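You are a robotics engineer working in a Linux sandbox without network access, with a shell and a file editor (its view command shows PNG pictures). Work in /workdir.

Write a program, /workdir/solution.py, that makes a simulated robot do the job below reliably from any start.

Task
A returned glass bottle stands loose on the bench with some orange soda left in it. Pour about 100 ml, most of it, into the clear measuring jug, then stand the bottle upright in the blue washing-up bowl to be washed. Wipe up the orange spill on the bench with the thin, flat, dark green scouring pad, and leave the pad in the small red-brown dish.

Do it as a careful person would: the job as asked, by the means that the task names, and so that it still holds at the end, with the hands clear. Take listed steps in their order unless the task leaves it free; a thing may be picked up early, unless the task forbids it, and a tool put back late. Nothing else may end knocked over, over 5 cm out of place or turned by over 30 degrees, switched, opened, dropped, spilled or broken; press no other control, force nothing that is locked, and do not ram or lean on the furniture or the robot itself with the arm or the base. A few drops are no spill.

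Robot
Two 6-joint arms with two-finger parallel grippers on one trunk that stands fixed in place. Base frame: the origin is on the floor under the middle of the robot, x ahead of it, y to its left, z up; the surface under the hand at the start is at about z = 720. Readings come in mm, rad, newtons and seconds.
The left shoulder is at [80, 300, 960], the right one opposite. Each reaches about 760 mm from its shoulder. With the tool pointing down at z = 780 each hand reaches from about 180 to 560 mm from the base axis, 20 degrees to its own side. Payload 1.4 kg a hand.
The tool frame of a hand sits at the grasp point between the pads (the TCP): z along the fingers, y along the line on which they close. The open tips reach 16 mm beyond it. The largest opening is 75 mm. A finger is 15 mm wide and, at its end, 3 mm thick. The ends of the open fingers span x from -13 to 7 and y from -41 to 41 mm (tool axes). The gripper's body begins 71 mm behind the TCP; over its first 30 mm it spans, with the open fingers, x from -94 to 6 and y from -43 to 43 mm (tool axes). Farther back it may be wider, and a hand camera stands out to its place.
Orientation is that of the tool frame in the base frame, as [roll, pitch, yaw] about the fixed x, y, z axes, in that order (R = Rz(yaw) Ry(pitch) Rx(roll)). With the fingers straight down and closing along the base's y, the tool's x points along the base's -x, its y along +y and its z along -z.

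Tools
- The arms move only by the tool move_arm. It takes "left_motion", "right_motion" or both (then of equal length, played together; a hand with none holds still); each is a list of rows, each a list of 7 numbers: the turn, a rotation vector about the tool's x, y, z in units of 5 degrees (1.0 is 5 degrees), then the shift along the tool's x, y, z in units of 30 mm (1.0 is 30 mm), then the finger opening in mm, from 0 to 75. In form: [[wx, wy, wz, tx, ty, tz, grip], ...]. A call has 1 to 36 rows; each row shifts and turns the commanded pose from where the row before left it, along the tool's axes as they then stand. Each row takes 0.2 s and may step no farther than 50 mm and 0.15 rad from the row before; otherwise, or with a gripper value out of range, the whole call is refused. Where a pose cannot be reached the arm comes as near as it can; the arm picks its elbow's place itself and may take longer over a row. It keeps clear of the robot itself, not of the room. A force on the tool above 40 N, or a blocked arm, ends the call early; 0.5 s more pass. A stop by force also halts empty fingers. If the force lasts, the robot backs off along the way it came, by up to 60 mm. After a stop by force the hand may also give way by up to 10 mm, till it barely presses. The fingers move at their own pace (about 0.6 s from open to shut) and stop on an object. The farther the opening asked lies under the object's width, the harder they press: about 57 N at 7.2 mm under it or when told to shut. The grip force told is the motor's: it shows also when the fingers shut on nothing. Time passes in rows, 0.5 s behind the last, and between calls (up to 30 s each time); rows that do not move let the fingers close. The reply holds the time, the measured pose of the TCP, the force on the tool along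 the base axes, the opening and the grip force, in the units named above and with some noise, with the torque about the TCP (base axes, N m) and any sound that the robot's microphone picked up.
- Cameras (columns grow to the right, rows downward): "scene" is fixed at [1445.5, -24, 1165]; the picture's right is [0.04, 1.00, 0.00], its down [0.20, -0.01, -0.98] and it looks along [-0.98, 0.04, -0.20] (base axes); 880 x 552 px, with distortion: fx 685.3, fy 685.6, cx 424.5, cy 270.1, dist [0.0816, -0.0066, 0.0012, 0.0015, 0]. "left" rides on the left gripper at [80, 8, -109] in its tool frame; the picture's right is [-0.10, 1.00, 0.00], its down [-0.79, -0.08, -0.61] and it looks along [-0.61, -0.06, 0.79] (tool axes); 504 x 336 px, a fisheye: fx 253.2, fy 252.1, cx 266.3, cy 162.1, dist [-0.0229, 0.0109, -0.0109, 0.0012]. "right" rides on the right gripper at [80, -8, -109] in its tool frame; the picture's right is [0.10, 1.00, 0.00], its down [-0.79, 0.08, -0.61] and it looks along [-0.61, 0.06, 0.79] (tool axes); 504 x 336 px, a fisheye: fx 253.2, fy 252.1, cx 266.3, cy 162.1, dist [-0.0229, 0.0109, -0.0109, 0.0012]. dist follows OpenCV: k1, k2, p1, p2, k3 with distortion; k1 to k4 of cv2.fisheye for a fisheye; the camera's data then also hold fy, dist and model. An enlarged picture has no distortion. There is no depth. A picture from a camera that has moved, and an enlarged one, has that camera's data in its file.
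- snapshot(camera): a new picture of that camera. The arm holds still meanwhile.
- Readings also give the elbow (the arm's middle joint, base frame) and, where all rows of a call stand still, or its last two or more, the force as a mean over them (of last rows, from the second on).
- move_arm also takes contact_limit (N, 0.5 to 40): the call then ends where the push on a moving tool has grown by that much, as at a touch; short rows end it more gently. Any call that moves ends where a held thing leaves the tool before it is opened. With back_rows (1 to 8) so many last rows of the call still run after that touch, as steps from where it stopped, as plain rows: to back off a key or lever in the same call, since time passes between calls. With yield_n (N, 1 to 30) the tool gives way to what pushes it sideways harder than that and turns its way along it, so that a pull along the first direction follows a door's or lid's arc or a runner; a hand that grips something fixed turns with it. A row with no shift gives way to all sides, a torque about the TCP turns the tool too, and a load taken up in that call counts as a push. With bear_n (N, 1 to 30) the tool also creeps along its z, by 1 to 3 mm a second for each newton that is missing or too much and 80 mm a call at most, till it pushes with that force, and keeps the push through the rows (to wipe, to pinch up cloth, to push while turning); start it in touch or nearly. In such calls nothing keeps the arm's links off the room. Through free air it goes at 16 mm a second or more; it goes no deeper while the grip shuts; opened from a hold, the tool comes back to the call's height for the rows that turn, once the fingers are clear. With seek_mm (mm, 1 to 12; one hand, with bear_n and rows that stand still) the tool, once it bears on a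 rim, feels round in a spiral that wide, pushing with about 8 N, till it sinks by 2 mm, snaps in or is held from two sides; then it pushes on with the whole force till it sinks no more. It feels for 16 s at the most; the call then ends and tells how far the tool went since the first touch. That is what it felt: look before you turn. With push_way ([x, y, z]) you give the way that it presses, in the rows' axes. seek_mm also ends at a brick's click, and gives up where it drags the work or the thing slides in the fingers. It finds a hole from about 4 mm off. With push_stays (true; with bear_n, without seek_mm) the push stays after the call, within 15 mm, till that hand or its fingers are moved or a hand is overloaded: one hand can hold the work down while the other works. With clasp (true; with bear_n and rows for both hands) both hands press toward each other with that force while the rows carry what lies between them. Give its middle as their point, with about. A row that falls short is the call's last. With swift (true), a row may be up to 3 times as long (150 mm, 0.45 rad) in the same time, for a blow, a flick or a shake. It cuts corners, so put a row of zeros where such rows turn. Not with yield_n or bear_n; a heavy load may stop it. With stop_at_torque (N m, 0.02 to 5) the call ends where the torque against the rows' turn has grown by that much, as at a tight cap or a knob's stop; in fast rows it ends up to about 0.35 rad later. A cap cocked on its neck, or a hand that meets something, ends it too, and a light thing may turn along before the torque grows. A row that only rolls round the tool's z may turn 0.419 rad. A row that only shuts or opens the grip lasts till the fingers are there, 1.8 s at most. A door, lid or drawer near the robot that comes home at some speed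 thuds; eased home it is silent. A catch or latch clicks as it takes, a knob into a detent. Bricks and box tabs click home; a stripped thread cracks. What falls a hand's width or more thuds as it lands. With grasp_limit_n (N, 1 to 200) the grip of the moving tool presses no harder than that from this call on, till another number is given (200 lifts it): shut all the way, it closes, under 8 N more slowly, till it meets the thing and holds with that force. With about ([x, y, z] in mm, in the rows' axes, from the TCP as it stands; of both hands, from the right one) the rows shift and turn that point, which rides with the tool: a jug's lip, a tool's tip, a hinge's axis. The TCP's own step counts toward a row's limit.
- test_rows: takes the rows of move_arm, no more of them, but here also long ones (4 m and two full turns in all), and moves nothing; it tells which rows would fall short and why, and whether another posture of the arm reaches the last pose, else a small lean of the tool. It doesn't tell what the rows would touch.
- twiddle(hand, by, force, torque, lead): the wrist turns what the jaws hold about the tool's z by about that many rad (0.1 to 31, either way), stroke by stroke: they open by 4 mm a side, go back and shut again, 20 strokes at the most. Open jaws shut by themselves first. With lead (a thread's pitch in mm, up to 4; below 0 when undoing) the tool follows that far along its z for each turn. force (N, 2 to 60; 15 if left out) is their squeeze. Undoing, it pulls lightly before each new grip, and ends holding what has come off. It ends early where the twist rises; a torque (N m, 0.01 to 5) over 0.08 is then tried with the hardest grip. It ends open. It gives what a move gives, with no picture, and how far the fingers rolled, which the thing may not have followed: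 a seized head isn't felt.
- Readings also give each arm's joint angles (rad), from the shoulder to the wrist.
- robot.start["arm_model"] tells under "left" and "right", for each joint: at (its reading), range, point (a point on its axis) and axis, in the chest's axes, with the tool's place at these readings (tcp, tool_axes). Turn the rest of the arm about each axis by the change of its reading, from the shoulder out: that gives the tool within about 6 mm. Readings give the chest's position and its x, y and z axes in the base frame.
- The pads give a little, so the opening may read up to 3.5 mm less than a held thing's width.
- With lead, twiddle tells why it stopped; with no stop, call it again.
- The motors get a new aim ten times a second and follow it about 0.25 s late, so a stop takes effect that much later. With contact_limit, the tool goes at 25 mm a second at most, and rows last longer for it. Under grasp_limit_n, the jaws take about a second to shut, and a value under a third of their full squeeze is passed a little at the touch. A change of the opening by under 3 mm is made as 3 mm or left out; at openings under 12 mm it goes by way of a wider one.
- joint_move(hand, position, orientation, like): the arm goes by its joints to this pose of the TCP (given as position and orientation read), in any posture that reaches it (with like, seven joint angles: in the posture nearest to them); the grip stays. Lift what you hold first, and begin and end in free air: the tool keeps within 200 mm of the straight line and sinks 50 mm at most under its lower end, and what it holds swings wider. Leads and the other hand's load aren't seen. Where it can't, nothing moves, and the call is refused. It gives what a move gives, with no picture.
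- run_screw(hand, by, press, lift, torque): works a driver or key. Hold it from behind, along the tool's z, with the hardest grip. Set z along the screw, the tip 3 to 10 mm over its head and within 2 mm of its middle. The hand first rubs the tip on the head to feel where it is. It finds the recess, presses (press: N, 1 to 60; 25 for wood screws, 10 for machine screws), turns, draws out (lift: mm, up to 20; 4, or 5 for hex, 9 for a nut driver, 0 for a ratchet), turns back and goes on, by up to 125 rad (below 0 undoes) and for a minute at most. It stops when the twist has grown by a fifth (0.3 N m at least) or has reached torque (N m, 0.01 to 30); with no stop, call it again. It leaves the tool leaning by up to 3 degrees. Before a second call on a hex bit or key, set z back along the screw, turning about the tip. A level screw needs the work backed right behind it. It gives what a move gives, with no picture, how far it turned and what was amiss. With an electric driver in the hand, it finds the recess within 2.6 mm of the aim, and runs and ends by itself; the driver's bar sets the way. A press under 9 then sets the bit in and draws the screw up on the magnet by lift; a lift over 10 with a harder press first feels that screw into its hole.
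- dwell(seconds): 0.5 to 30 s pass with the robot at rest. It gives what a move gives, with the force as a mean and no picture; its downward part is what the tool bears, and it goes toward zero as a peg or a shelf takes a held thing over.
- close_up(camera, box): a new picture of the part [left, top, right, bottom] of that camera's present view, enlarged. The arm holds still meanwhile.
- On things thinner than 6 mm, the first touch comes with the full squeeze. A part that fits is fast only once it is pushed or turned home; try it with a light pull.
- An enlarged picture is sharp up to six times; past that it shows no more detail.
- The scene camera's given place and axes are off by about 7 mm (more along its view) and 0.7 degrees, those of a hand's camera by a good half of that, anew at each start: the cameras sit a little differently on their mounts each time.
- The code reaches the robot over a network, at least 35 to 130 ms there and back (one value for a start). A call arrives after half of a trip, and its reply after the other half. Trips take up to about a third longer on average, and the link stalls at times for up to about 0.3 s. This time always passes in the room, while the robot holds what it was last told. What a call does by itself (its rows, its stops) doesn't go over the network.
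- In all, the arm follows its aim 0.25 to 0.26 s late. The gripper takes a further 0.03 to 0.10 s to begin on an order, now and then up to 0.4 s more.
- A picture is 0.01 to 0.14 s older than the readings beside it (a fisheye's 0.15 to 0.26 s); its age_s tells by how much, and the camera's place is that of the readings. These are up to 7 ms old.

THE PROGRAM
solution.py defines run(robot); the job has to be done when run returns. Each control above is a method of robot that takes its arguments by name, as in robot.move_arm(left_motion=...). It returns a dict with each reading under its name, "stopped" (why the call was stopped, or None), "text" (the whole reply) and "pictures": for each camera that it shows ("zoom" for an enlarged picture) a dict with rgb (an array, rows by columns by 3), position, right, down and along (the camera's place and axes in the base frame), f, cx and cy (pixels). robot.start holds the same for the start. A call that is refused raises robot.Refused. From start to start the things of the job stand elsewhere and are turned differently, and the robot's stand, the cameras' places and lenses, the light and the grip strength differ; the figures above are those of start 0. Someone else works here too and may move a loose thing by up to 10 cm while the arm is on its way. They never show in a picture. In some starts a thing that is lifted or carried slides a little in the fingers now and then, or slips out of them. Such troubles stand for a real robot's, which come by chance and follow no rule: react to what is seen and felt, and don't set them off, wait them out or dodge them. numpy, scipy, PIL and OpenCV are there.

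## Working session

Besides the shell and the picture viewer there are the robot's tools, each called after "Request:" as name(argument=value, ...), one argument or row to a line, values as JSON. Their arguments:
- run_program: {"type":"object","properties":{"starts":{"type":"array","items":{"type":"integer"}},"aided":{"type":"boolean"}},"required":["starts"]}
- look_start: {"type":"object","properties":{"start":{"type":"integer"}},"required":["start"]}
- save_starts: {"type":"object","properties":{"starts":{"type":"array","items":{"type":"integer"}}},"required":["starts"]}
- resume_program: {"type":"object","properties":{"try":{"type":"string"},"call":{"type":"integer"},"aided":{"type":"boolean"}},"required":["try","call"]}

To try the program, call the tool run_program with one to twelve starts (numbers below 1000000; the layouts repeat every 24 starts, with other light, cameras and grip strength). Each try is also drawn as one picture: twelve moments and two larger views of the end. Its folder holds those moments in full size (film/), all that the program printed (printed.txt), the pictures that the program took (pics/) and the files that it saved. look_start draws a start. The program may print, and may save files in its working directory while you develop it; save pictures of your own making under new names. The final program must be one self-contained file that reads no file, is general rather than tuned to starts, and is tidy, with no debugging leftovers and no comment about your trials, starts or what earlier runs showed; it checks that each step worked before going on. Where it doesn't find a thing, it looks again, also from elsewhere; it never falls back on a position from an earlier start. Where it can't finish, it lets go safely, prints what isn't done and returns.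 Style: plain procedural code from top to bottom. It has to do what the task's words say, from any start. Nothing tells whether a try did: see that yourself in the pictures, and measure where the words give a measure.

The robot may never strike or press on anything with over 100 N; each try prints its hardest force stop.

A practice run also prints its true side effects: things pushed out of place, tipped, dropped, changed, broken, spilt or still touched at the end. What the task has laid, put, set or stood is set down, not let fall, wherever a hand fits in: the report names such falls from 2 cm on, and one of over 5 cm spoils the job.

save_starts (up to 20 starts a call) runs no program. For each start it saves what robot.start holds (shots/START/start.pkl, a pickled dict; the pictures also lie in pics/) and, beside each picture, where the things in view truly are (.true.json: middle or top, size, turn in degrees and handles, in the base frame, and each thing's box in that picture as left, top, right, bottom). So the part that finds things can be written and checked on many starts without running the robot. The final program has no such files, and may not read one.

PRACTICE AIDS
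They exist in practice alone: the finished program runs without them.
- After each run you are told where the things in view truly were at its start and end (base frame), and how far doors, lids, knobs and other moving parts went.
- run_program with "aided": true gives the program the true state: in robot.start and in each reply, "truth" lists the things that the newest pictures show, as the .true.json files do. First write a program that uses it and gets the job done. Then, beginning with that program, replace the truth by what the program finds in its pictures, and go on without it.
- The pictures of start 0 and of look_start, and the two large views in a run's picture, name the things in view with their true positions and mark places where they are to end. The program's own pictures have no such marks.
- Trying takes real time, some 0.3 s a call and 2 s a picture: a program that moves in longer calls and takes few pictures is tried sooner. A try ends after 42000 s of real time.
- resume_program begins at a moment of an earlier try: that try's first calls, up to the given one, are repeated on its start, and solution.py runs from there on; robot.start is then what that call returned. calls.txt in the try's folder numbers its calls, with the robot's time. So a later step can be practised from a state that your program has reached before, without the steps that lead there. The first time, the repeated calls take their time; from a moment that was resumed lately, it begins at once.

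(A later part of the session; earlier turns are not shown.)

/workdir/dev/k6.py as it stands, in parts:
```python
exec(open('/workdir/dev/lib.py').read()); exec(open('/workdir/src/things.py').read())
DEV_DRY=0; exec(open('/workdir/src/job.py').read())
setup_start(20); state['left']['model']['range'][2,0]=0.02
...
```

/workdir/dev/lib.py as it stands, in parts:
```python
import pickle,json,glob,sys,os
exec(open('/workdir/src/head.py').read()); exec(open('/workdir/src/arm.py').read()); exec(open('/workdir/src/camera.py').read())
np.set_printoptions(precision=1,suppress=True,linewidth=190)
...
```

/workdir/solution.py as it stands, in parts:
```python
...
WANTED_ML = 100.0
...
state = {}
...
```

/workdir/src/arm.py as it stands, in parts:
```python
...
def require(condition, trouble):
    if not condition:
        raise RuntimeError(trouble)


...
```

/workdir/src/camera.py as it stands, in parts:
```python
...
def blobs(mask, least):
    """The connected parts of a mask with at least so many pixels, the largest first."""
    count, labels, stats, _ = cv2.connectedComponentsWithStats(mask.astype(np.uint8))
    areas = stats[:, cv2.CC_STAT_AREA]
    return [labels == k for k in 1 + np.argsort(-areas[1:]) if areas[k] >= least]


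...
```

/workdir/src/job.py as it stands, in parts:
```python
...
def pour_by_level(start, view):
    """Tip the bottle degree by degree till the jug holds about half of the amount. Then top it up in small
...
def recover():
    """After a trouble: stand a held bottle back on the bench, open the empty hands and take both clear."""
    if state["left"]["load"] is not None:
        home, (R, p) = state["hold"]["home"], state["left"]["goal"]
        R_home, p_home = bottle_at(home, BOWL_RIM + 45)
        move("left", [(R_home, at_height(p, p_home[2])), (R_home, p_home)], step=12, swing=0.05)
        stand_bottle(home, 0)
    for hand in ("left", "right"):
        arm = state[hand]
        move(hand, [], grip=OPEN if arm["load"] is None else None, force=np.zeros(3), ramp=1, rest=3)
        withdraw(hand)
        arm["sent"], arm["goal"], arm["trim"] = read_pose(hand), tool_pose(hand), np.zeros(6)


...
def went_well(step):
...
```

```bash
cd /workdir && sed -i 's/    count, labels, stats, _ = cv2.connectedComponentsWithStats/    _, labels, stats, _ = cv2.connectedComponentsWithStats/' src/camera.py && python3 - <<'E'
p='/workdir/src/job.py'
s=open(p).read()
s=s.replace('''home, (R, p) = state["hold"]["home"], state["left"]["goal"]''','''home, p = state["hold"]["home"], state["left"]["goal"][1]''')
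open(p,'w').write(s)
E
python3 final.py && sed -n 1,420p solution.py
```

```text
1078 lines
"""Pour soda into the jug, stand the bottle in the bowl, wipe up the spill and leave the pad in the dish.

The left hand works the bottle while the right camera reads the jug's level; the right hand works the pad
while the left camera checks the bench. Every picture is placed by the marks in the bench's top, which also
tells how far the soft arms are from where they are read. Lengths are in mm, forces in N.
"""
import functools

import cv2
import numpy as np
from scipy.optimize import least_squares
from scipy.spatial.distance import cdist
from scipy.spatial.transform import Rotation

UP = np.array([0.0, 0.0, 1.0])
BENCH = 720.0
WANTED_ML = 100.0

# The arms: the joints that move, their stiffness (N m / rad) and the most that friction is made up for (rad).
JOINTS = [0, 1, 3, 4, 5, 6]
STIFFNESS = np.array([80, 80, 80, 10, 10, 10.0])
TRIM_LIMIT = np.array([0.02, 0.05, 0.05, 0.07, 0.04, 0.04])
ELBOW_STRAIGHT, ELBOW_BENT = 0.3, 0.55
TRAVEL_HEIGHT = {"left": 990.0, "right": 880.0}
OPEN = 75.0

# In the tool's axes: a point on the last joint's axis, and the corners of a finger and of the pinched pad.
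WRIST_AXIS = np.array([-43.0, 0, 0])
FINGER = np.array([[-13, -3, 17], [8, -3, 17], [8, 6, 17], [12, -3, -60], [12, 27, -60], [-40, -3, -60],
                   [-40, 36, -60]])
PAD_BUNCH = np.array([(x, y, z) for x in (-30, 50) for y in (-35, 35) for z in (0, 35)])

# How far a view may be off (a turn in rad and a shift), and how well two views agree about a mark (rad).
FIRST_SPREAD = np.array([0.08, 0.08, 0.08, 10, 10, 10])
LATER_SPREAD = np.array([0.02, 0.02, 0.02, 6, 6, 6])
MATCH_NOISE = 0.004

# The bench's colour as red, green and blue; the others as ranges of hue and saturation.
BENCH_COLOUR = np.array([1.0, 0.827, 0.694])
SODA_ON_BENCH = ((9, 19), (105, 185))
SODA_IN_JUG = ((5, 22), (110, 255))
SEAL_COLOUR = ((2, 22), (90, 255))
CELL = 2.0

JUG_RADIUS, JUG_FLOOR = 50.0, 5.0
BOWL_RIM, BOWL_FLOOR = 150.0, 4.0
BOTTLE_HEIGHT, SEAL_HEIGHT, BOTTLE_WEIGHT = 228.0, 207.0, 4.4
BOTTLE_SHAPE = np.array([(36 * np.cos(a), 36 * np.sin(a), z) for a in np.arange(0, 6.2, 0.4) for z in (-8, 200)])

# levels: the outline as (length, width, corner radius, height) from the foot up.
# colour, foreign: ranges of hue and saturation that speak for the thing, and against it.
# reach: the circle (x, y, radius) in which the arms can work with it.
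# shown, rating: how much of the outline has to be in view, and how well it has to fit.
THINGS = {
    "bottle": dict(levels=[(58, 58, 29, 40), (58, 58, 29, 64)],
                   colour=((19, 34), (130, 255)), gaps=8,
                   reach=(450, 100, 330), shown=0.7, rating=0.1),
    "jug": dict(levels=[(94, 94, 47, 0), (122, 122, 61, 145)],
                colour=((-30, 150), (0, 50)), foreign=((4, 24), (51, 130)),
                reach=(650, 0, 230), shown=0.3, rating=0.6),
    "bowl": dict(levels=[(275, 228, 45, 0), (333, 292, 72, 138), (360, 320, 85, 138), (354, 314, 82, 150)],
                 colour=((103, 132), (45, 255)), foreign=((-30, 100), (55, 255)),
                 reach=(700, 250, 300), shown=0.5, rating=0.6),
    "pad": dict(levels=[(123, 88, 2, 0), (123, 88, 2, 5)],
                colour=((45, 84), (40, 170)), otherwise="crumpled pad",
                reach=(500, -150, 380), shown=0.7, rating=0.6),
    "crumpled pad": dict(levels=[(95, 62, 22, 0), (85, 52, 22, 15)],
                         colour=((45, 80), (40, 170)),
                         reach=(500, -150, 300), shown=0.8, rating=0.35),
    "dish": dict(levels=[(120, 62, 28, 0), (167, 94, 40, 30)],
                 colour=((-12, 7), (65, 207)), foreign=((-30, 35), (0, 255)),
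                 reach=(420, -250, 280), shown=0.55, rating=0.55),
}

# Where the hands look over the bench from, at first and for what they have missed: (azimuth, pitch, position).
SURVEY = {
    "left": [(-35, 80, (380, 280, 1000)), (-25, 62, (400, 200, 1020)), (-5, 52, (470, 260, 1030))],
    "right": [(-20, 88, (420, -190, 960)), (30, 63, (490, -200, 950)), (30, 80, (430, -200, 970))],
}
MORE_STATIONS = {
    "left": [(-40, 88, (300, 220, 1000)), (-85, 58, (450, 90, 1000)), (10, 75, (400, 320, 1010))],
    "right": [(-50, 70, (470, -150, 990)), (50, 88, (340, -200, 980)), (50, 48, (500, -130, 1000))],
}

# Where the right hand watches the jug from: (pitch, distance back, height above the bench, azimuth).
JUG_LOOKOUT = (50, 190, 180, 45)
JUG_CLOSE = (42, 170, 52, 45)

# The bottle's mouth as seen from the jug's foot when pouring begins, and how many degrees farther it may tip.
MOUTH_OVER_JUG = np.array([4.0, 8.0, 236.0])
MOST_ROLL = 36

# What the program knows: the last reply, each hand's commands and load, the bench's map and the things' places.
state = {}


# ---------------------------------------------------------------- arm model

def require(condition, trouble):
    if not condition:
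        raise RuntimeError(trouble)


def turn(vector):
    """Rotation matrix of a rotation vector."""
    return cv2.Rodrigues(np.asarray(vector, float))[0]


def turn_between(first, second):
    """Rotation vector (base axes) that takes one orientation to another."""
    return Rotation.from_matrix(second @ first.T).as_rotvec()


def heading(degrees):
    return np.array([np.cos(np.radians(degrees)), np.sin(np.radians(degrees)), 0.0])


def at_height(point, z):
    return np.array([point[0], point[1], z], float)


def apart(first, second):
    """Level distance between two places."""
    return np.hypot(first[0] - second[0], first[1] - second[1])


def pointing(azimuth, pitch):
    """Tool orientation: fingers along this azimuth, pitched down, closing level."""
    along = heading(azimuth) * np.cos(np.radians(pitch)) - UP * np.sin(np.radians(pitch))
    across = heading(azimuth + 90)
    return np.column_stack([np.cross(across, along), across, along])


def bearing(hand, point):
    """Azimuth of a point as seen from the arm's first joint."""
    foot = state[hand]["model"]["point"][0]
    return np.degrees(np.arctan2(point[1] - foot[1], point[0] - foot[0]))


def forward(hand, q):
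    """Tool orientation, position and Jacobian at these joint angles."""
    model = state[hand]["model"]
    R, shift = np.eye(3), np.zeros(3)
    axes, points = [], []
    for axis, point, angle in zip(model["axis"], model["point"], q - model["at"]):
        axes.append(R @ axis)
        points.append(R @ point + shift)
        step = turn(axis * angle)
        shift = shift + R @ (point - step @ point)
        R = R @ step
    p = R @ model["tcp"] + shift
    axes = np.array(axes)
    return R @ model["tool"], p, np.vstack([np.cross(axes, p - np.array(points)).T, axes.T])


def inverse(hand, R, p, q):
    """Joint angles near q for a pose, and by how many mm they miss it."""
    low, high = state[hand]["model"]["range"].T
    weight = np.array([1, 1, 1, 300, 300, 300.0])
    for _ in range(40):
        R_now, p_now, jacobian = forward(hand, q)
        miss = np.r_[p - p_now, turn_between(R_now, R)] * weight
        if np.linalg.norm(miss) < 0.02:
            break
        A = jacobian * weight[:, None]
        step = np.linalg.solve(A.T @ A + 40 * np.eye(6), A.T @ miss)
        A = A * ~(((q <= low) & (step < 0)) | ((q >= high) & (step > 0)))
        step = np.linalg.solve(A.T @ A + 40 * np.eye(6), A.T @ miss)
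        q = np.clip(q + step * min(1, 0.3 / (np.abs(step).max() + 1e-9)), low, high)
        if np.abs(step).max() < 1e-5:
            break
    return q, np.linalg.norm(miss)


def in_reach(hand, pose):
    q, miss = inverse(hand, *pose, state[hand]["model"]["at"])
    return miss < 2 and q[2] > ELBOW_BENT


def aim(hand, point, pitch, back, height, azimuth=None):
    """The pose that heads for a place on the bench, from so far back and so high above it."""
    azimuth = bearing(hand, point) if azimuth is None else azimuth
    return pointing(azimuth, pitch), at_height(point, BENCH + height) - back * heading(azimuth)


def first_in_reach(hand, poses):
    for pose in poses:
        if in_reach(hand, pose):
            return pose
    raise RuntimeError(f"the {hand} hand can't reach far enough")


def read_pose(hand):
    reply = state["reply"]
    R = Rotation.from_euler("xyz", reply[hand + "_orientation"]).as_matrix()
    return R, np.array(reply[hand + "_position"], float)


def read_joints(hand):
    return np.array(state["reply"][hand + "_joint angles"])[JOINTS]


def tool_pose(hand):
    """Where the tool truly is: the reading, and the error that the hand's last picture showed."""
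    R, p = read_pose(hand)
    return R @ turn(state[hand]["error"][:3]), p + state[hand]["error"][3:]


def opening(hand):
    return state["reply"][hand + "_grip_width"]


def set_up(robot):
    state.clear()
    state.update(robot=robot, reply=robot.start, map=[], places={})
    chest = np.array(robot.start["chest position"])
    for hand in ("left", "right"):
        given = robot.start["arm_model"][hand]
        model = {key: np.array(given[key], float)[JOINTS] for key in ("at", "range", "point", "axis")}
        model["axis"] /= np.linalg.norm(model["axis"], axis=1, keepdims=True)
        model["point"] += chest
        model["tcp"] = given["tcp"] + chest
        model["tool"] = Rotation.from_matrix(np.array(given["tool_axes"]).T).as_matrix()
        model["range"][2, 0] = ELBOW_STRAIGHT
        R, p = read_pose(hand)
        state[hand] = dict(model=model, sent=(R, p), goal=(R, p), grip=OPEN, force=np.zeros(3),
                           trim=np.zeros(6), error=np.zeros(6), balance=1.0, load=None)


# ------------------------------------------------------------------- moving

def command_for(hand, R, p, force, q):
    """The pose to command so that the soft arm, under this outer force, rests at (R, p)."""
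    arm = state[hand]
    q, _ = inverse(hand, R @ turn(-arm["error"][:3]), p - arm["error"][3:], q)
    sag = forward(hand, q)[2][:3].T @ force / 1000 / STIFFNESS
    R_sent, p_sent, _ = forward(hand, np.clip(q - sag + arm["trim"], *arm["model"]["range"].T))
    return R_sent, p_sent, q


def move(hand, poses, step=25.0, swing=0.1, grip=None, force=None, ramp=0, rest=0):
    """Go through the poses in straight lines.

    force is the outer force on the tool (a load's weight, the bench's push) that the arm is to
    bear; a change of it is spread over the first ramp rows, or else over the whole way.
    """
    arm = state[hand]
    arm["grip"] = arm["grip"] if grip is None else grip
    R0, p0 = arm["goal"]
    path = [(R0, p0)] * ramp
    for R1, p1 in poses:
        spin = turn_between(R0, R1)
        count = int(max(1, np.ceil(np.linalg.norm(p1 - p0) / step), np.ceil(np.linalg.norm(spin) / swing)))
        path += [(turn(spin * k / count) @ R0, p0 + (p1 - p0) * k / count) for k in range(1, count + 1)]
        R0, p0 = R1, p1
    before = arm["force"]
    arm["force"] = before if force is None else np.asarray(force, float)
    q, rows, sent = read_joints(hand), [], []
    R0, p0 = arm["sent"]
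    for k, (R, p) in enumerate(path):
        share = min(1, (k + 1) / (ramp or len(path)))
        R1, p1, q = command_for(hand, R, p, before + share * (arm["force"] - before), q)
        spin, shift = turn_between(R0, R1), p1 - p0
        count = int(max(1, np.ceil(np.linalg.norm(shift) / 45), np.ceil(np.linalg.norm(spin) / 0.14)))
        for _ in range(count):
            rows.append([*np.degrees(R0.T @ spin / count) / 5, *(R0.T @ shift / count / 30), arm["grip"]])
            R0, p0 = turn(spin / count) @ R0, p0 + shift / count
            sent.append((R0, p0))
    rows += [[0, 0, 0, 0, 0, 0, arm["grip"]]] * rest
    sent += [(R0, p0)] * rest
    arm["goal"] = path[-1] if path else arm["goal"]
    for k in range(0, len(rows), 36):
        batch = [[float(value) for value in row] for row in rows[k:k + 36]]
        reply = state["reply"] = state["robot"].move_arm(**{hand + "_motion": batch})
        arm["sent"] = sent[k + len(batch) - 1]
        if reply["stopped"]:
            if "left the tool" in reply["stopped"]:
                arm["load"], arm["force"] = None, np.zeros(3)
            arm["goal"], arm["trim"] = tool_pose(hand), np.zeros(6)
            arm["sent"] = command_for(hand, *arm["goal"], np.minimum(arm["force"], 0), read_joints(hand))[:2]
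            raise RuntimeError(f"the {hand} arm stopped: {reply['stopped']}")


def settle(hand, within=2.5):
    """Take up what the joints' friction leaves between the goal and the reading."""
    arm = state[hand]
    for _ in range(3):
        R, p = tool_pose(hand)
        R_goal, p_goal = arm["goal"]
        miss = np.r_[p_goal - p, turn_between(R, R_goal)]
        if np.linalg.norm(miss[:3]) < within and np.linalg.norm(miss[3:]) < within / 200:
            return
        q = read_joints(hand)
        R_model, p_model, _ = forward(hand, q)
        wanted, _ = inverse(hand, turn(miss[3:]) @ R_model, p_model + miss[:3], q)
        arm["trim"] = np.clip(arm["trim"] + wanted - q, -TRIM_LIMIT, TRIM_LIMIT)
        move(hand, [arm["goal"]], rest=1)


def go_to_station(hand, azimuth, pitch, place):
    move(hand, [(pointing(azimuth, pitch), np.array(place, float))], rest=2)


def withdraw(hand, back=70):
    """Draw the hand back along its fingers, then up to the height at which it travels."""
    R, p = state[hand]["goal"]
    p = p - back * R[:, 2]
    move(hand, [(R, p), (R, at_height(p, max(p[2], TRAVEL_HEIGHT[hand])))], step=18)


# ------------------------------------------------------------------ cameras

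def project(picture, points):
    """Pixels of points given in the base frame."""
    d = np.asarray(points, float) - picture["position"]
    x, y, z = d @ picture["right"], d @ picture["down"], d @ picture["along"]
    if picture.get("model") == "fisheye":
        radius = np.hypot(x, y) + 1e-9
        angle = np.arctan2(radius, z)
        scale = angle * np.polyval([*picture["dist"][::-1], 1], np.minimum(angle, 1.3) ** 2) / radius
    else:
        scale = 1 / np.maximum(z, 1e-3)
    return np.stack([picture["f"] * x * scale + picture["cx"],
                     picture.get("fy", picture["f"]) * y * scale + picture["cy"]], -1)


def rays(picture, pixels):
    """Unit directions in the base frame of these pixels."""
    pixels = np.asarray(pixels, float)
    x = (pixels[..., 0] - picture["cx"]) / picture["f"]
    y = (pixels[..., 1] - picture["cy"]) / picture.get("fy", picture["f"])
    z = np.ones_like(x)
    if picture.get("model") == "fisheye":
        radius = angle = np.hypot(x, y) + 1e-9
        for _ in range(6):
            angle = radius / np.polyval([*picture["dist"][::-1], 1], np.minimum(angle, 1.3) ** 2)
        x, y, z = x * np.sin(angle) / radius, y * np.sin(angle) / radius, np.cos(angle)
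    d = x[..., None] * picture["right"] + y[..., None] * picture["down"] + z[..., None] * picture["along"]
    return d / np.linalg.norm(d, axis=-1, keepdims=True)


def on_level(picture, pixels, z):
    """Where the rays of these pixels meet the level plane at height z."""
    d = rays(picture, pixels)
    reach = (z - picture["position"][2]) / np.minimum(d[..., 2], -1e-3)
    return picture["position"] + reach[..., None] * d


def resample(view, image, points):
    """What an image of this view shows at these points of the base frame."""
    pixels = project(view, points).astype(np.float32)
    return cv2.remap(image, pixels[..., 0], pixels[..., 1], cv2.INTER_LINEAR)


def facing(view, point, span, size=240):
    """An upright pinhole view from the same place, centred on a point and span mm wide there."""
    distance = np.linalg.norm(point - view["position"])
    along = (point - view["position"]) / distance
    right = np.cross(along, UP) / np.hypot(along[0], along[1])
    new = dict(position=view["position"], right=right, down=np.cross(along, right), along=along,
               f=size * distance / span, cx=size / 2, cy=size / 2)
    points = view["position"] + rays(new, np.indices((size, size)).T)
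    new.update(rgb=resample(view, view["rgb"], points), free=resample(view, view["free"], points))
    return new


def silhouette(view, points):
    """Mask of the convex outline of these points."""
    mask = np.zeros(view["rgb"].shape[:2], np.uint8)
    pixels = np.clip(project(view, points), -2000, 2000)
    cv2.fillConvexPoly(mask, cv2.convexHull((pixels * 16).astype(np.int32)), 1, shift=4)
    return mask > 0


def grown(mask, pixels):
    disc = cv2.getStructuringElement(cv2.MORPH_ELLIPSE, (2 * pixels + 1, 2 * pixels + 1))
    return cv2.dilate(mask.astype(np.uint8), disc) > 0


def blobs(mask, least):
    """The connected parts of a mask with at least so many pixels, the largest first."""
    _, labels, stats, _ = cv2.connectedComponentsWithStats(mask.astype(np.uint8))
    areas = stats[:, cv2.CC_STAT_AREA]
    return [labels == k for k in 1 + np.argsort(-areas[1:]) if areas[k] >= least]


def pixels_of(mask):
    return np.argwhere(mask)[:, ::-1]


def make_view(hand, picture):
    """A hand camera's picture with its true place and with what the gripper leaves free of it."""
    R, p = read_pose(hand)
    free = np.ones(picture["rgb"].shape[:2], bool)
    if picture.get("model") == "fisheye":
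        rows, columns = np.indices(free.shape)
        free = (rows < 238) & (np.hypot(columns - picture["cx"], rows - picture["cy"]) < 245)
    for side in (-1, 1):
        finger = (FINGER + [0, opening(hand) / 2, 0]) * [1, side, 1]
        free &= ~silhouette(picture, p + finger @ R.T)
    if state[hand]["load"] is not None:
        free &= ~silhouette(picture, p + state[hand]["load"] @ R.T)
    view = dict(picture, hand=hand, tool=(R, p), free=free.astype(np.float32),
                rgb=np.clip(picture["rgb"] * state[hand]["balance"], 0, 255).astype(np.uint8),
                mount=(R.T @ Rotation.from_matrix(camera_axes(picture)).as_matrix(), R.T @ (picture["position"] - p)))
    place_view(view, state[hand]["error"])
    return view


def camera_axes(view):
    return np.column_stack([view["right"], view["down"], view["along"]])


def place_view(view, error):
    """Set a view's place for this error of the tool's reading: a turn in its own axes and a shift."""
    R = view["tool"][0] @ turn(error[:3])
    view["position"] = view["tool"][1] + error[3:] + R @ view["mount"][1]
    view["right"], view["down"], view["along"] = (R @ view["mount"][0]).T
    view["error"] = error
```

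```bash
cd /workdir && sed -n 421,760p solution.py
```

```text
def colours(view):
    """Hue (red at 0, from -30 to 150), saturation and brightness."""
    hue, saturation, brightness = cv2.split(cv2.cvtColor(cv2.GaussianBlur(view["rgb"], (3, 3), 0), cv2.COLOR_RGB2HSV))
    return (hue.astype(int) + 30) % 180 - 30, saturation, brightness


def coloured(view, hues, saturations):
    hue, saturation, _ = colours(view)
    return ((hue >= hues[0]) & (hue <= hues[1]) & (saturation >= saturations[0]) & (saturation <= saturations[1])
            & (view["free"] > 0.9))


def bench_grid(low, high, cell):
    x, y = np.meshgrid(np.arange(low[0], high[0], cell), np.arange(low[1], high[1], cell), indexing="ij")
    return np.dstack([x, y, np.full_like(x, BENCH, dtype=float)])


# -------------------------------------------------------------- calibration

def balance_for(views):
    """Gains for a camera's red, green and blue that give the middle of the bench its usual colour."""
    grid = bench_grid((420, -300), (680, 60), 4)
    shades = 1.0 + np.vstack([resample(view, view["rgb"], grid)[resample(view, view["free"], grid) > 0.9]
                              for view in views])
    gains = BENCH_COLOUR / np.median(shades / shades[:, :1], axis=0)
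    return gains / gains.max()


def bench_marks(view):
    """Spots in the bench's worn top: their places, descriptors and rays in the camera's own axes."""
    grid = bench_grid((200, -520), (900, 330), 1.5)
    plain = ~grown(~coloured(view, (-30, 150), (0, 135)), 3)
    offset = grid - view["position"]
    distance = np.linalg.norm(offset, axis=2)
    usable = ((resample(view, plain.astype(np.float32), grid) > 0.9) & (-offset[..., 2] > 0.25 * distance)
              & (offset @ view["along"] > 0.4 * distance))
    grey = cv2.cvtColor(resample(view, view["rgb"], grid), cv2.COLOR_RGB2GRAY)
    sift = cv2.SIFT_create(contrastThreshold=0.008)
    spots = {spot.pt: cv2.KeyPoint(*spot.pt, spot.size, 0, spot.response, spot.octave)
             for spot in sift.detect(grey, usable.astype(np.uint8)) if spot.size > 2.5}
    if len(spots) < 12:
        return None
    spots, looks = sift.compute(grey, list(spots.values()))
    places = grid[0, 0] + 1.5 * np.array([(spot.pt[1], spot.pt[0], 0) for spot in spots])
    return places, looks, (places - view["position"]) @ camera_axes(view)


def shared_marks(first, second):
    """The rays of both views to some spots that both show, or None."""
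    if first["marks"] is None or second["marks"] is None:
        return None
    (places1, looks1, rays1), (places2, looks2, rays2) = first["marks"], second["marks"]
    unlike = cdist(looks1, looks2) + 1000 * (cdist(places1, places2) > 110)
    own, other = np.arange(len(places1)), unlike.argmin(1)
    best = np.sort(unlike, axis=1)
    sure = (unlike.argmin(0)[other] == own) & (best[:, 0] < 0.85 * best[:, 1]) & (best[:, 0] < 330)
    own, other = own[sure], other[sure]
    if len(own) < 12:
        return None
    _, agree = cv2.findHomography(places1[own, :2], places2[other, :2], cv2.RANSAC, 3.0)
    if agree is None or agree.sum() < 12:
        return None
    chosen = np.flatnonzero(agree)[::int(np.ceil(agree.sum() / 40))]
    return rays1[own[chosen]], rays2[other[chosen]]


def disagreement(first, second, rays1, rays2):
    """By what angles the two views miss each other's spots on the bench."""
    d1, d2 = rays1 @ camera_axes(first).T, rays2 @ camera_axes(second).T
    d1 *= (BENCH - first["position"][2]) / np.minimum(d1[:, 2:], -1.0)
    d2 *= (BENCH - second["position"][2]) / np.minimum(d2[:, 2:], -1.0)
    gap = first["position"] + d1 - second["position"] - d2
    squares = [(d * d).sum(1, keepdims=True) for d in (d1, d2)]
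    return np.ravel([(gap - d * (gap * d).sum(1, keepdims=True) / square) / np.sqrt(square)
                     for d, square in zip((d1, d2), squares)])


def calibrate(views, spread):
    """Place these views so that they agree about the bench's top, with each other and with the map.
    The hands take over the errors found."""
    for view in views:
        view["marks"] = bench_marks(view)
    pairs = [(view, other, shared_marks(view, other))
             for k, view in enumerate(views) for other in state["map"] + views[:k]]
    pairs = [(view, other, *shared) for view, other, shared in pairs if shared]
    expected = np.array([view["error"] for view in views])

    def misfit(x):
        for view, error in zip(views, expected + x.reshape(-1, 6) * spread):
            place_view(view, error)
        return np.concatenate([x, *(np.arcsinh(disagreement(*pair) / MATCH_NOISE) for pair in pairs)])

    misfit(least_squares(misfit, np.zeros(expected.size), max_nfev=25).x)
    for view in views:
        state[view["hand"]]["error"] = view["error"]


# ----------------------------------------------------------- finding things

def rounded_box(length, width, radius, height):
    """Points round a level rectangle with rounded corners; a circle where the radius allows no more."""
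    angles = np.radians(np.arange(5, 360, 10))
    circle = np.column_stack([np.cos(angles), np.sin(angles)])
    flat = circle * radius + np.sign(circle) * [length / 2 - radius, width / 2 - radius]
    return np.column_stack([flat, np.full(len(flat), height)])


@functools.lru_cache(maxsize=None)
def shape_of(name):
    return np.array([rounded_box(*level) for level in THINGS[name]["levels"]])


def placed(shape, pose):
    """The points of a shape that stands on the bench at pose = (x, y, yaw in degrees)."""
    return shape @ turn(UP * np.radians(pose[2])).T + at_height(pose, BENCH)


def outline(view, name, pose):
    """Mask of a thing that stands at this pose. Of the bottle it is the near side of the label."""
    rings = placed(shape_of(name), pose)
    mask = np.any([silhouette(view, np.vstack(pair)) for pair in zip(rings, rings[1:])], axis=0)
    return mask & ~silhouette(view, rings[-1]) if name == "bottle" else mask


def evidence_for(name, view):
    """Per pixel: 1 where it has the thing's colour, -1 where it can't be the thing, else 0."""
    gaps = THINGS[name].get("gaps", 0)
    own = ~grown(~grown(coloured(view, *THINGS[name]["colour"]), gaps), gaps)
    other = coloured(view, *THINGS[name].get("foreign", ((-30, 150), (0, 255))))
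    return np.where(own, 1, -other.astype(int))


def fit_outline(name, view, guess):
    """Shift and turn a thing's outline till it covers its colour best. Returns its pose and a rating."""
    shape = shape_of(name)
    middle = shape[[0, -1], 0, 2].mean()
    radius = np.linalg.norm(shape - middle * UP, axis=2).max()
    near = facing(view, at_height(guess, BENCH + middle), 3.6 * radius)
    evidence = evidence_for(name, near)
    is_round = np.ptp(shape[..., 0]) - np.ptp(shape[..., 1]) < 1
    moves = np.array([near["right"], np.cross(UP, near["right"]), UP * 60 / radius])[:2 if is_round else 3]

    def cover(pose):
        return evidence[outline(near, name, pose)].sum()

    def climb(pose, steps):
        for step in steps:
            for _ in range(8):
                best = max([pose, *(pose + step * moves), *(pose - step * moves)], key=cover)
                if best is pose:
                    break
                pose = best
        return pose

    rough = [climb(at_height(guess, yaw), (24, 12, 6)) for yaw in range(0, 1 if is_round else 180, 45)]
    pose = climb(max(rough, key=cover), (6, 3, 1.5, 0.7))
    inside = outline(near, name, pose)
    around = grown(inside, 10) & ~grown(inside, 3)
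    shown = np.abs(evidence[inside]).mean() if inside.any() else 0
    if shown < THINGS[name]["shown"] or not evidence[around].any():
        return pose, 0
    within, without = evidence[inside & (evidence != 0)], evidence[around & (evidence != 0)]
    return pose, within.mean() - (without > 0).mean()


def find(name, views, near=None):
    """The pose (x, y, yaw) of a thing on the bench, or None where no view shows it well."""
    height = BENCH + shape_of(name)[[0, -1], 0, 2].mean()
    best, best_rating = None, THINGS[name]["rating"]
    for view in views:
        patches = blobs(grown(~grown(~coloured(view, *THINGS[name]["colour"]), 1), 3), 150)[:6]
        guesses = [on_level(view, pixels_of(patch).mean(0), height) for patch in patches]
        for guess in guesses + ([] if near is None else [near]):
            if np.linalg.norm(guess[:2] - THINGS[name]["reach"][:2]) > THINGS[name]["reach"][2]:
                continue
            pose, rating = fit_outline(name, view, guess)
            if rating > best_rating and (near is None or np.linalg.norm((pose - near)[:2]) < 160):
                best, best_rating = pose, rating
    if best is None and "otherwise" in THINGS[name]:
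        return find(THINGS[name]["otherwise"], views, near)
    return best


def wet_cells(view, grid):
    """Per cell of a bench grid: 1 where the view shows soda, -1 where it shows something else, else 0."""
    free = view["free"].copy()
    for name in ("jug", "dish"):
        if state["places"].get(name) is not None:
            free[grown(outline(view, name, state["places"][name]), 3)] = 0
    top = dict(rgb=resample(view, view["rgb"], grid), free=resample(view, free, grid))
    return np.where(coloured(top, *SODA_ON_BENCH), 1, -(top["free"] > 0.9).astype(int))


def find_spill(views):
    """Points of the largest patch of bench that most of these views show wet, or None."""
    grid = bench_grid((250, -400), (760, 200), CELL)
    cells = np.array([wet_cells(view, grid) for view in views])
    patches = blobs(grown(((cells > 0).sum(0) >= 2) & (cells.sum(0) >= 0), 2), 200)
    return grid[~grown(~patches[0], 2)] if patches else None


def soda_left(view, spill):
    """Points in and round the spill that this view shows wet, and the share of them that it shows at all."""
    grid = bench_grid(spill.min(0) - 40, spill.max(0) + 40, CELL)
    cells = wet_cells(view, grid)
    near = cdist(grid.reshape(-1, 3), spill[::5]).min(1).reshape(cells.shape) < 35
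    patches = blobs((cells > 0) & near, 8)
    return grid[np.any(patches, axis=0)] if patches else np.empty((0, 3)), (cells[near] != 0).mean()


def soda_in_jug(view, jug):
    """Millilitres in the jug, by the height of the orange band on its near wall."""
    foot, row = at_height(jug, BENCH), 0.25
    offset = view["position"] - foot
    round_wall = [heading(np.degrees(np.arctan2(offset[1], offset[0])) + angle) for angle in range(-34, 35, 2)]
    wall = foot + JUG_RADIUS * np.array(round_wall) + np.arange(-8, 110, row)[:, None, None] * UP
    strip = dict(rgb=resample(view, view["rgb"], wall), free=resample(view, view["free"], wall))
    orange = ~grown(~coloured(strip, *SODA_IN_JUG)[:100], 2)
    floors = orange.argmax(0) - 2
    columns = np.flatnonzero(orange.any(0) & (np.abs(floors - np.median(floors)) < 10))
    if len(columns) < 20:
        return 0.0
    shades = cv2.cvtColor(strip["rgb"], cv2.COLOR_RGB2LAB).astype(float)
    profile = np.median([shades[floors[k] + 3:floors[k] + 360, k] for k in columns], axis=0)

    # Upward from the floor come the band, the soda's surface and the empty wall, each of one shade.
    sums = np.cumsum(profile, axis=0)
    band, slack = np.meshgrid(np.arange(1, 110), np.arange(-14, 15))
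    chord = 1.9 * JUG_RADIUS
    slope = (offset[2] - JUG_FLOOR - band * row) / (apart(offset, (0, 0)) - JUG_RADIUS + chord)
    surface = band + np.maximum(slack + (chord * slope / row).astype(int), 1)
    edges = [0 * band, band, surface, 0 * band + int(np.median(surface)) + 80]
    edges = [np.minimum(edge, len(sums) - 4 + k) for k, edge in enumerate(edges)]
    fit = sum(((sums[high] - sums[low]) ** 2).sum(-1) / (high - low) for low, high in zip(edges, edges[1:]))
    return np.pi * JUG_RADIUS ** 2 * (band.flat[fit.argmax()] + 3.5) * row / 1000


# ------------------------------------------------------------------ looking

def snapshot(hand):
    reply = state["robot"].snapshot(camera=hand)
    return make_view(hand, reply["pictures"][hand])


def look(hand):
    """A new view, placed by the bench's marks; this also tells the hand where it truly is."""
    view = snapshot(hand)
    calibrate([view], LATER_SPREAD)
    return view


def enlarged(view, point):
    """A new, enlarged picture of the part of this view round a point."""
    column, row = np.clip(project(view, point), 60, np.array(view["free"].shape[::-1]) - 60).astype(int).tolist()
    reply = state["robot"].close_up(camera=view["hand"], box=[column - 60, row - 60, column + 60, row + 60])
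    return make_view(view["hand"], reply["pictures"]["zoom"])


def survey():
    """Look over the bench with both hands, make the map that later views are placed by and find the things."""
    views = []
    for hand, stations in SURVEY.items():
        state[hand]["balance"] = 1.0
        own = [snapshot(hand)]
        withdraw(hand, back=0)
        for station in stations:
            go_to_station(hand, *station)
            own.append(snapshot(hand))
        state[hand]["balance"] = balance_for(own)
        for view in own:
            view["rgb"] = (view["rgb"] * state[hand]["balance"]).astype(np.uint8)
        views += own
    calibrate(views, FIRST_SPREAD)
    state["map"] = views
    for name in ("bottle", "jug", "bowl", "pad", "dish"):
        state["places"][name] = find(name, views)
    state["places"]["spill"] = find_spill(views)


def place_of(name):
    """Where a thing was last seen. One that was missed is looked for from all round."""
    if state["places"][name] is not None:
        return state["places"][name]
    hand, views = hand_for(name), []
    withdraw(hand)
    for station in SURVEY[hand] + MORE_STATIONS[hand]:
        go_to_station(hand, *station)
        views.append(look(hand))
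        state["places"][name] = find_spill(views) if name == "spill" else find(name, views[-1:])
        if state["places"][name] is not None:
            return state["places"][name]
    raise RuntimeError(f"the {name} is nowhere to be seen")


def hand_for(name):
    """The hand whose camera looks for a thing."""
    return "left" if name == "bottle" else "right"


def still_there(name, view, within):
    """Find a thing anew. Returns whether it is so near to where it was last seen."""
    before = state["places"][name]
    now = state["places"][name] = find(name, [view], before)
    return now is not None and apart(now, before) < within


def close_in(name, stations):
    """Near a thing station by station, with a look at each; begin anew where it has been moved."""
    hand = hand_for(name)
    for _ in range(5):
        passed = []
        for pitch, back, height, *azimuth in stations:
            place = place_of(name)
            pose = first_in_reach(hand, [aim(hand, place, pitch + more, back, height + 3 * max(more, 0), *azimuth)
                                         for more in (0, 4, -4, 8, -8, 12, -12, 16)])
            move(hand, [pose], rest=2)
            if not still_there(name, look(hand), 20):
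                move(hand, passed[::-1])
                break
            passed.append(pose)
        else:
            return place_of(name)
    raise RuntimeError(f"the {name} can't be made out from near")


# --------------------------------------------------------------- the bottle

def take_bottle(stations, pitch, height, widths, weight):
    """Grip the standing bottle at this height and lift it a little."""
    bottle = close_in("bottle", stations)
    settle("left")
    R, p = first_in_reach("left", [aim("left", bottle, pitch + more, 0, height) for more in (0, 3, -5)])
    move("left", [(R, p)], step=12)
    settle("left")
    move("left", [], grip=0, rest=4)
    require(widths[0] < opening("left") < widths[1], "the fingers missed the bottle")
    R_held, p_held = tool_pose("left")
    state["left"]["load"] = (placed(BOTTLE_SHAPE, at_height(p_held, 0)) - p_held) @ R_held
    state["hold"] = dict(pitch=np.degrees(np.arcsin(-R[2, 2])), height=p_held[2] - BENCH, home=p_held)
```

```bash
cd /workdir && sed -n 761,1100p solution.py
```

```text
    move("left", [(R, p + 60 * UP)], step=12, force=-weight * UP, ramp=5)
    if opening("left") < widths[0]:
        state["left"]["load"] = None
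        raise RuntimeError("the bottle slipped out")


def bottle_at(place, height, back=0, lean=0):
    """The hand's pose that holds the bottle upright with its foot so high above a place on the bench."""
    return aim("left", place, state["hold"]["pitch"] + lean, back, state["hold"]["height"] + height)


def stand_bottle(place, floor):
    """Lower the bottle till the floor bears it, let go and draw the hand back."""
    move("left", [bottle_at(place, floor + 25)], step=15)
    settle("left")
    R, p = bottle_at(place, floor)
    move("left", [(R, p - 3 * UP)], step=6)
    move("left", [], force=0.5 * UP, ramp=5, rest=2)
    reached = tool_pose("left")[1]
    require(-20 < reached[2] - p[2] < 40 and apart(reached, p) < 30, "the bottle doesn't stand on the floor")
    move("left", [], grip=OPEN, force=np.zeros(3), ramp=1, rest=3)
    state["left"]["load"], state["places"]["bottle"] = None, at_height(reached, 0)
    move("left", [(R, p - 75 * R[:, 2])], step=12)
    state["left"]["trim"] = np.zeros(6)


def way_to_pour(jug):
    """Poses that tip the bottle to the right till its mouth is over the jug and no soda runs yet."""
    upright = pointing(0, state["hold"]["pitch"])
    tipped = turn(heading(0) * np.radians(80))
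    p = at_height(jug, BENCH) + MOUTH_OVER_JUG - (BOTTLE_HEIGHT - state["hold"]["height"]) * tipped @ UP
    outward = heading(bearing("left", p))
    if not in_reach("left", (tipped @ upright, p + 35 * outward)):
        p = p - 15 * outward
    return [(turn(heading(0) * np.radians(tilt)) @ upright, p - back * heading(0) + rise * UP)
            for tilt, back, rise in ((30, 110, 80), (65, 50, 50), (76, 0, 17), (80, 0, 0))]


def rolled(pose, degrees):
    """The left hand's pose after its last joint alone has turned by so much."""
    R, p = pose
    R_read = R @ turn(-state["left"]["error"][:3])
    pivot, T = p + R_read @ WRIST_AXIS, turn(R_read[:, 2] * np.radians(degrees))
    return T @ R, pivot + T @ (p - pivot)


def read_jug(view):
    """Millilitres in the jug, from an enlarged picture of the part of this view that shows its foot."""
    jug = place_of("jug")
    return soda_in_jug(enlarged(view, at_height(jug, BENCH + 15)), jug)


def pour_by_level(start, view):
    """Tip the bottle degree by degree till the jug holds about half of the amount. Then top it up in small
    doses, each judged when the soda has come to rest. Returns what the jug holds."""
    roll, levels = 0, [read_jug(view)] * 3
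    while np.median(levels[-3:]) < 0.48 * WANTED_ML and roll < MOST_ROLL:
        roll += 1
        move("left", [rolled(start, roll)], rest=1)
        levels.append(read_jug(view))
    roll, levels = roll - 2, [0.0]
    while True:
        move("left", [rolled(start, roll - 11)], rest=10)
        levels.append(read_jug(view))
        missing, gained = WANTED_ML - levels[-1], levels[-1] - levels[-2]
        if missing < 6 or len(levels) > 20:
            return levels[-1]
        roll = min(roll + missing / 15 + (1 if gained < 1 else 0), MOST_ROLL)
        move("left", [rolled(start, roll)], swing=0.05, rest=10)


def pour_soda():
    place_of("jug")
    go_to_station("right", *SURVEY["right"][-1])
    take_bottle([(56, 140, 285), (38, 80, 135)], pitch=22, height=92, widths=(50, 63), weight=BOTTLE_WEIGHT + 1)
    home = state["hold"]["home"]
    lifted = [bottle_at(home, 100), bottle_at(home, 190, lean=8)]
    move("left", lifted, step=15)
    for _ in range(4):
        way = way_to_pour(close_in("jug", [JUG_LOOKOUT]))
        move("left", way, step=15, swing=0.06)
        settle("left")
        if still_there("jug", look("right"), 15):
            move("right", [aim("right", place_of("jug"), *JUG_CLOSE)], step=18)
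            settle("right")
            view = look("right")
            if still_there("jug", view, 15):
                break
        move("left", way[2::-1], step=15, swing=0.06)
        withdraw("right", back=20)
    else:
        raise RuntimeError("the jug doesn't stay in its place")
    poured = pour_by_level(way[-1], view)
    move("left", way[2::-1], step=15, swing=0.06, force=-BOTTLE_WEIGHT * UP, ramp=3)
    withdraw("right", back=20)
    go_to_station("right", *SURVEY["right"][-1])
    move("left", lifted[::-1], step=15, swing=0.06)
    stand_bottle(home, 0)
    withdraw("left", back=0)
    require(abs(poured - WANTED_ML) < 20, f"the jug holds {poured:.0f} ml")
    print(f"The jug holds {poured:.0f} ml.")


def spot_in_bowl():
    """A place on the bowl's floor that is near enough for the left arm and clear of the wall."""
    bowl = place_of("bowl")
    return at_height(bowl, 0) - 90 * heading(bearing("left", bowl))


def put_bottle_in_bowl():
    place_of("bowl")
    go_to_station("right", *SURVEY["right"][-1])
    take_bottle([(56, 140, 285), (50, 130, 215)], pitch=31, height=188, widths=(28, 46), weight=BOTTLE_WEIGHT)
    home, clear = state["hold"]["home"], BOWL_RIM + 35
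    move("left", [first_in_reach("left", [bottle_at(home, clear, back) for back in (0, 30, 60, 90)])], step=15)
    for _ in range(4):
        move("left", [bottle_at(spot_in_bowl(), clear, back=160)], step=12, swing=0.04)
        settle("left", within=6)
        go_to_station("right", *MORE_STATIONS["right"][-1])
        if not still_there("bowl", look("right"), 25):
            continue
        move("left", [bottle_at(spot_in_bowl(), clear, back=55, lean=-3)], step=12, rest=1)
        if still_there("bowl", look("right"), 15):
            break
    else:
        raise RuntimeError("the bowl doesn't stay in its place")
    move("left", [bottle_at(spot_in_bowl(), 80, back=15)], step=12)
    stand_bottle(spot_in_bowl(), BOWL_FLOOR)
    withdraw("left", back=50)


def check_bottle_upright():
    """The orange seal in the bottle's neck has to show straight over the place where it was set down."""
    seal = at_height(place_of("bottle"), BENCH + BOWL_FLOOR + SEAL_HEIGHT)
    for back, height in ((200, 320), (240, 300), (170, 340)):
        move("left", [aim("left", seal, 55, back, height)], rest=2)
        orange = coloured(facing(enlarged(look("left"), seal), seal, 60), *SEAL_COLOUR)
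        if orange.mean() > 0.012:
            return
    raise RuntimeError("the bottle doesn't stand upright in the bowl")


# ------------------------------------------------------------------ the pad

def check_pad_held():
    if opening("right") < 1.5:
        state["right"]["load"] = None
        raise RuntimeError("the fingers don't hold the pad")


def take_pad():
    """Press the open fingers on the pad and pinch it up."""
    if state["right"]["load"] is not None:
        return
    pad = close_in("pad", [(56, 70, 130), (48, 35, 60)])
    move("right", [aim("right", pad, 48, 12, 35)])
    settle("right")
    move("right", [aim("right", pad, 48, 10, 20)], step=6, rest=2)
    move("right", [], force=6 * UP, ramp=4, rest=2)
    move("right", [], grip=0, rest=3)
    state["right"]["load"], state["hold"] = PAD_BUNCH, dict(home=pad, turn=pad[2] - bearing("right", pad))
    move("right", [aim("right", pad, 48, 30, 70)], step=10, force=np.zeros(3), ramp=3, rest=1)
    check_pad_held()


def watch(place):
    """Bring the left hand to where it overlooks the bench from this place on to the right."""
    spot = at_height(place, 0) + [-20, 190, 0]
    move("left", [aim("left", spot, 58, 0, 210, azimuth=-80)], rest=2)
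    return look("left")


def wipe_over(wet):
    """Press the pad on the middle of these wet points and rub round their outline in widening loops."""
    middle, dish = wet.mean(0), place_of("dish")
    azimuth = bearing("right", middle)
    directions = np.array([heading(angle) for angle in range(0, 360, 30)])
    extent = np.maximum(((wet - middle) @ directions.T).max(0), 20)
    rim = placed(shape_of("dish")[-1], dish)[:, :2]
    path = []
    for share in (0.5, 0.9, 0.9, 0.5):
        for direction, reach in zip(directions, extent):
            while reach > 5 and cdist([(middle + share * reach * direction)[:2]], rim).min() < 35:
                reach -= 4
            path.append(aim("right", middle + share * reach * direction, 53, 0, 20, azimuth))
    move("right", [aim("right", middle, 53, 0, 60)], step=18)
    settle("right")
    move("right", [aim("right", middle, 53, 0, 20)], step=6)
    move("right", [], force=4 * UP, ramp=3, rest=4)
    move("right", [*path, aim("right", middle, 53, 0, 20)], step=12)
    move("right", [aim("right", middle, 53, 0, 85)], step=10, force=np.zeros(3), ramp=2)
    check_pad_held()


def wipe_spill():
    spill = place_of("spill")
    view = watch(spill.mean(0))
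    wet, _ = soda_left(view, spill)
    place_of("dish")
    take_pad()
    wet = np.vstack([wet, spill])
    for _ in range(4):
        wipe_over(wet)
        move("right", [aim("right", spill.mean(0) - [0, 110, 0], 53, 0, 85)], step=18, rest=1)
        wet, shown = soda_left(look("left"), spill)
        if len(wet) * CELL ** 2 < 60 and shown > 0.6:
            return
        wet = wet if len(wet) else spill
    raise RuntimeError("some soda is left on the bench")


def azimuth_for_dish(dish):
    """The heading that lays the pad best along the dish. The wrist never swings out to the right,
    where the crate stands."""
    wanted = dish[2] - state["hold"]["turn"]
    headings = sorted(bearing("right", dish) - np.arange(0, 106, 5), key=lambda a: abs(np.sin(np.radians(a - wanted))))
    for azimuth in headings:
        if all(in_reach("right", aim("right", dish, 65, 0, height, azimuth)) for height in (25, 150)):
            return azimuth
    raise RuntimeError("the right hand can't reach the dish")


def pad_in_dish(view, dish):
    """Whether the dish's outline shows dish and pad, and little of the pad lies outside it."""
    near = facing(view, at_height(dish, BENCH + 15), 300)
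    green, red = (coloured(near, *THINGS[name]["colour"]) for name in ("pad", "dish"))
    inside = outline(near, "dish", dish)
    return ((green | red)[inside].mean() > 0.6 and green[inside].mean() > 0.12
            and green[grown(inside, 6)].sum() > 0.75 * green[grown(inside, 40)].sum())


def put_pad_in_dish():
    take_pad()
    for _ in range(4):
        dish = place_of("dish")
        R, p = aim("right", dish, 65, 25, 130, azimuth_for_dish(dish))
        aside = R[:, 1] * np.sign(R[:, 1] @ heading(105))
        move("right", [(R, p + 110 * aside)], step=18, rest=2)
        if still_there("dish", look("right"), 25):
            break
    else:
        raise RuntimeError("the dish doesn't stay in its place")
    check_pad_held()
    dish = place_of("dish")
    azimuth = azimuth_for_dish(dish)
    move("right", [aim("right", dish, 65, 0, height, azimuth) for height in (100, 70)], step=18)
    settle("right")
    move("right", [aim("right", dish, 65, 0, 25, azimuth)], step=6)
    move("right", [], force=1.5 * UP, ramp=2, rest=2)
    move("right", [], grip=45, rest=3)
    state["right"]["load"], state["places"]["pad"] = None, dish
    move("right", [aim("right", dish, 65, 0, 70, azimuth)], step=8, force=np.zeros(3), ramp=2)
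    move("right", [aim("right", dish, 65, 50, 150, azimuth)], grip=OPEN, rest=2)
    if not pad_in_dish(look("right"), dish):
        state["places"]["dish"] = None
        raise RuntimeError("the pad doesn't lie in the dish")
    go_to_station("right", *SURVEY["right"][-1])


# ------------------------------------------------------------------ the job

def recover():
    """After a trouble: stand a held bottle back on the bench, open the empty hands and take both clear."""
    if state["left"]["load"] is not None:
        home, p = state["hold"]["home"], state["left"]["goal"][1]
        R_home, p_home = bottle_at(home, BOWL_RIM + 45)
        move("left", [(R_home, at_height(p, p_home[2])), (R_home, p_home)], step=12, swing=0.05)
        stand_bottle(home, 0)
    for hand in ("left", "right"):
        arm = state[hand]
        move(hand, [], grip=OPEN if arm["load"] is None else None, force=np.zeros(3), ramp=1, rest=3)
        withdraw(hand)
        arm["sent"], arm["goal"], arm["trim"] = read_pose(hand), tool_pose(hand), np.zeros(6)


def lay_pad_down():
    if state["right"]["load"] is not None:
        move("right", [aim("right", state["hold"]["home"], 48, 10, height) for height in (90, 22)], step=12)
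        move("right", [], grip=OPEN, rest=3)
        state["right"]["load"] = None
        withdraw("right")


def went_well(step):
    try:
        step()
    except (RuntimeError, state["robot"].Refused) as trouble:
        print(f"Trouble in {step.__name__}: {trouble}.")
        return False
    return True


def persist(step):
    """Try a step till it has gone well, getting clear after each trouble."""
    for _ in range(7):
        if went_well(step):
            return True
        if not (went_well(recover) or went_well(recover)):
            break
    return False


def run(robot):
    set_up(robot)
    undone = {survey: "look over the bench",
              pour_soda: "pour about 100 ml into the jug",
              put_bottle_in_bowl: "put the bottle in the bowl",
              check_bottle_upright: "have the bottle stand upright there",
              wipe_spill: "wipe up the spill",
              put_pad_in_dish: "leave the pad in the dish"}
    for step in list(undone):
        if not persist(step):
            break
        del undone[step]
    if state["right"]["load"] is not None and went_well(put_pad_in_dish):
        del undone[put_pad_in_dish]
    went_well(lay_pad_down)
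    print("Not done: " + "; ".join(undone.values()) + "." if undone else "The job is done.")
```

```bash
cd /workdir && python3 - <<'E'
p='/workdir/src/job.py'
s=open(p).read()
old='''    require(abs(poured - WANTED_ML) < 20, f"the jug holds {poured:.0f} ml")
    print(f"The jug holds {poured:.0f} ml.")
'''
new='''    print(f"The jug holds {state['poured']:.0f} ml.")
    require(state["poured"] > WANTED_ML - 20, "too little soda came out")
'''
assert old in s
s=s.replace(old,new)
assert s.count("    poured = pour_by_level(way[-1], view)")==1
s=s.replace("    poured = pour_by_level(way[-1], view)",'''    state["poured"] = pour_by_level(way[-1], view)''')
old='''    went_well(lay_pad_down)
'''
new='''    went_well(lay_pad_down)
    if state["poured"] > WANTED_ML + 20:
        undone[pour_soda] = "pour no more than about 100 ml"
'''
assert old in s
s=s.replace(old,new)
open(p,'w').write(s)
p='/workdir/src/arm.py'
s=open(p).read()
old='state.update(robot=robot, reply=robot.start, map=[], places={})'
assert old in s
s=s.replace(old,'state.update(robot=robot, reply=robot.start, map=[], places={}, poured=0.0)')
open(p,'w').write(s)
E
grep -n "poured" src/job.py; python3 final.py && python3 -c "import solution" && cp solution.py final_v1.py
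```

```text
117:    state["poured"] = pour_by_level(way[-1], view)
124:    print(f"The jug holds {state['poured']:.0f} ml.")
125:    require(state["poured"] > WANTED_ML - 20, "too little soda came out")
355:    if state["poured"] > WANTED_ML + 20:
1080 lines
```

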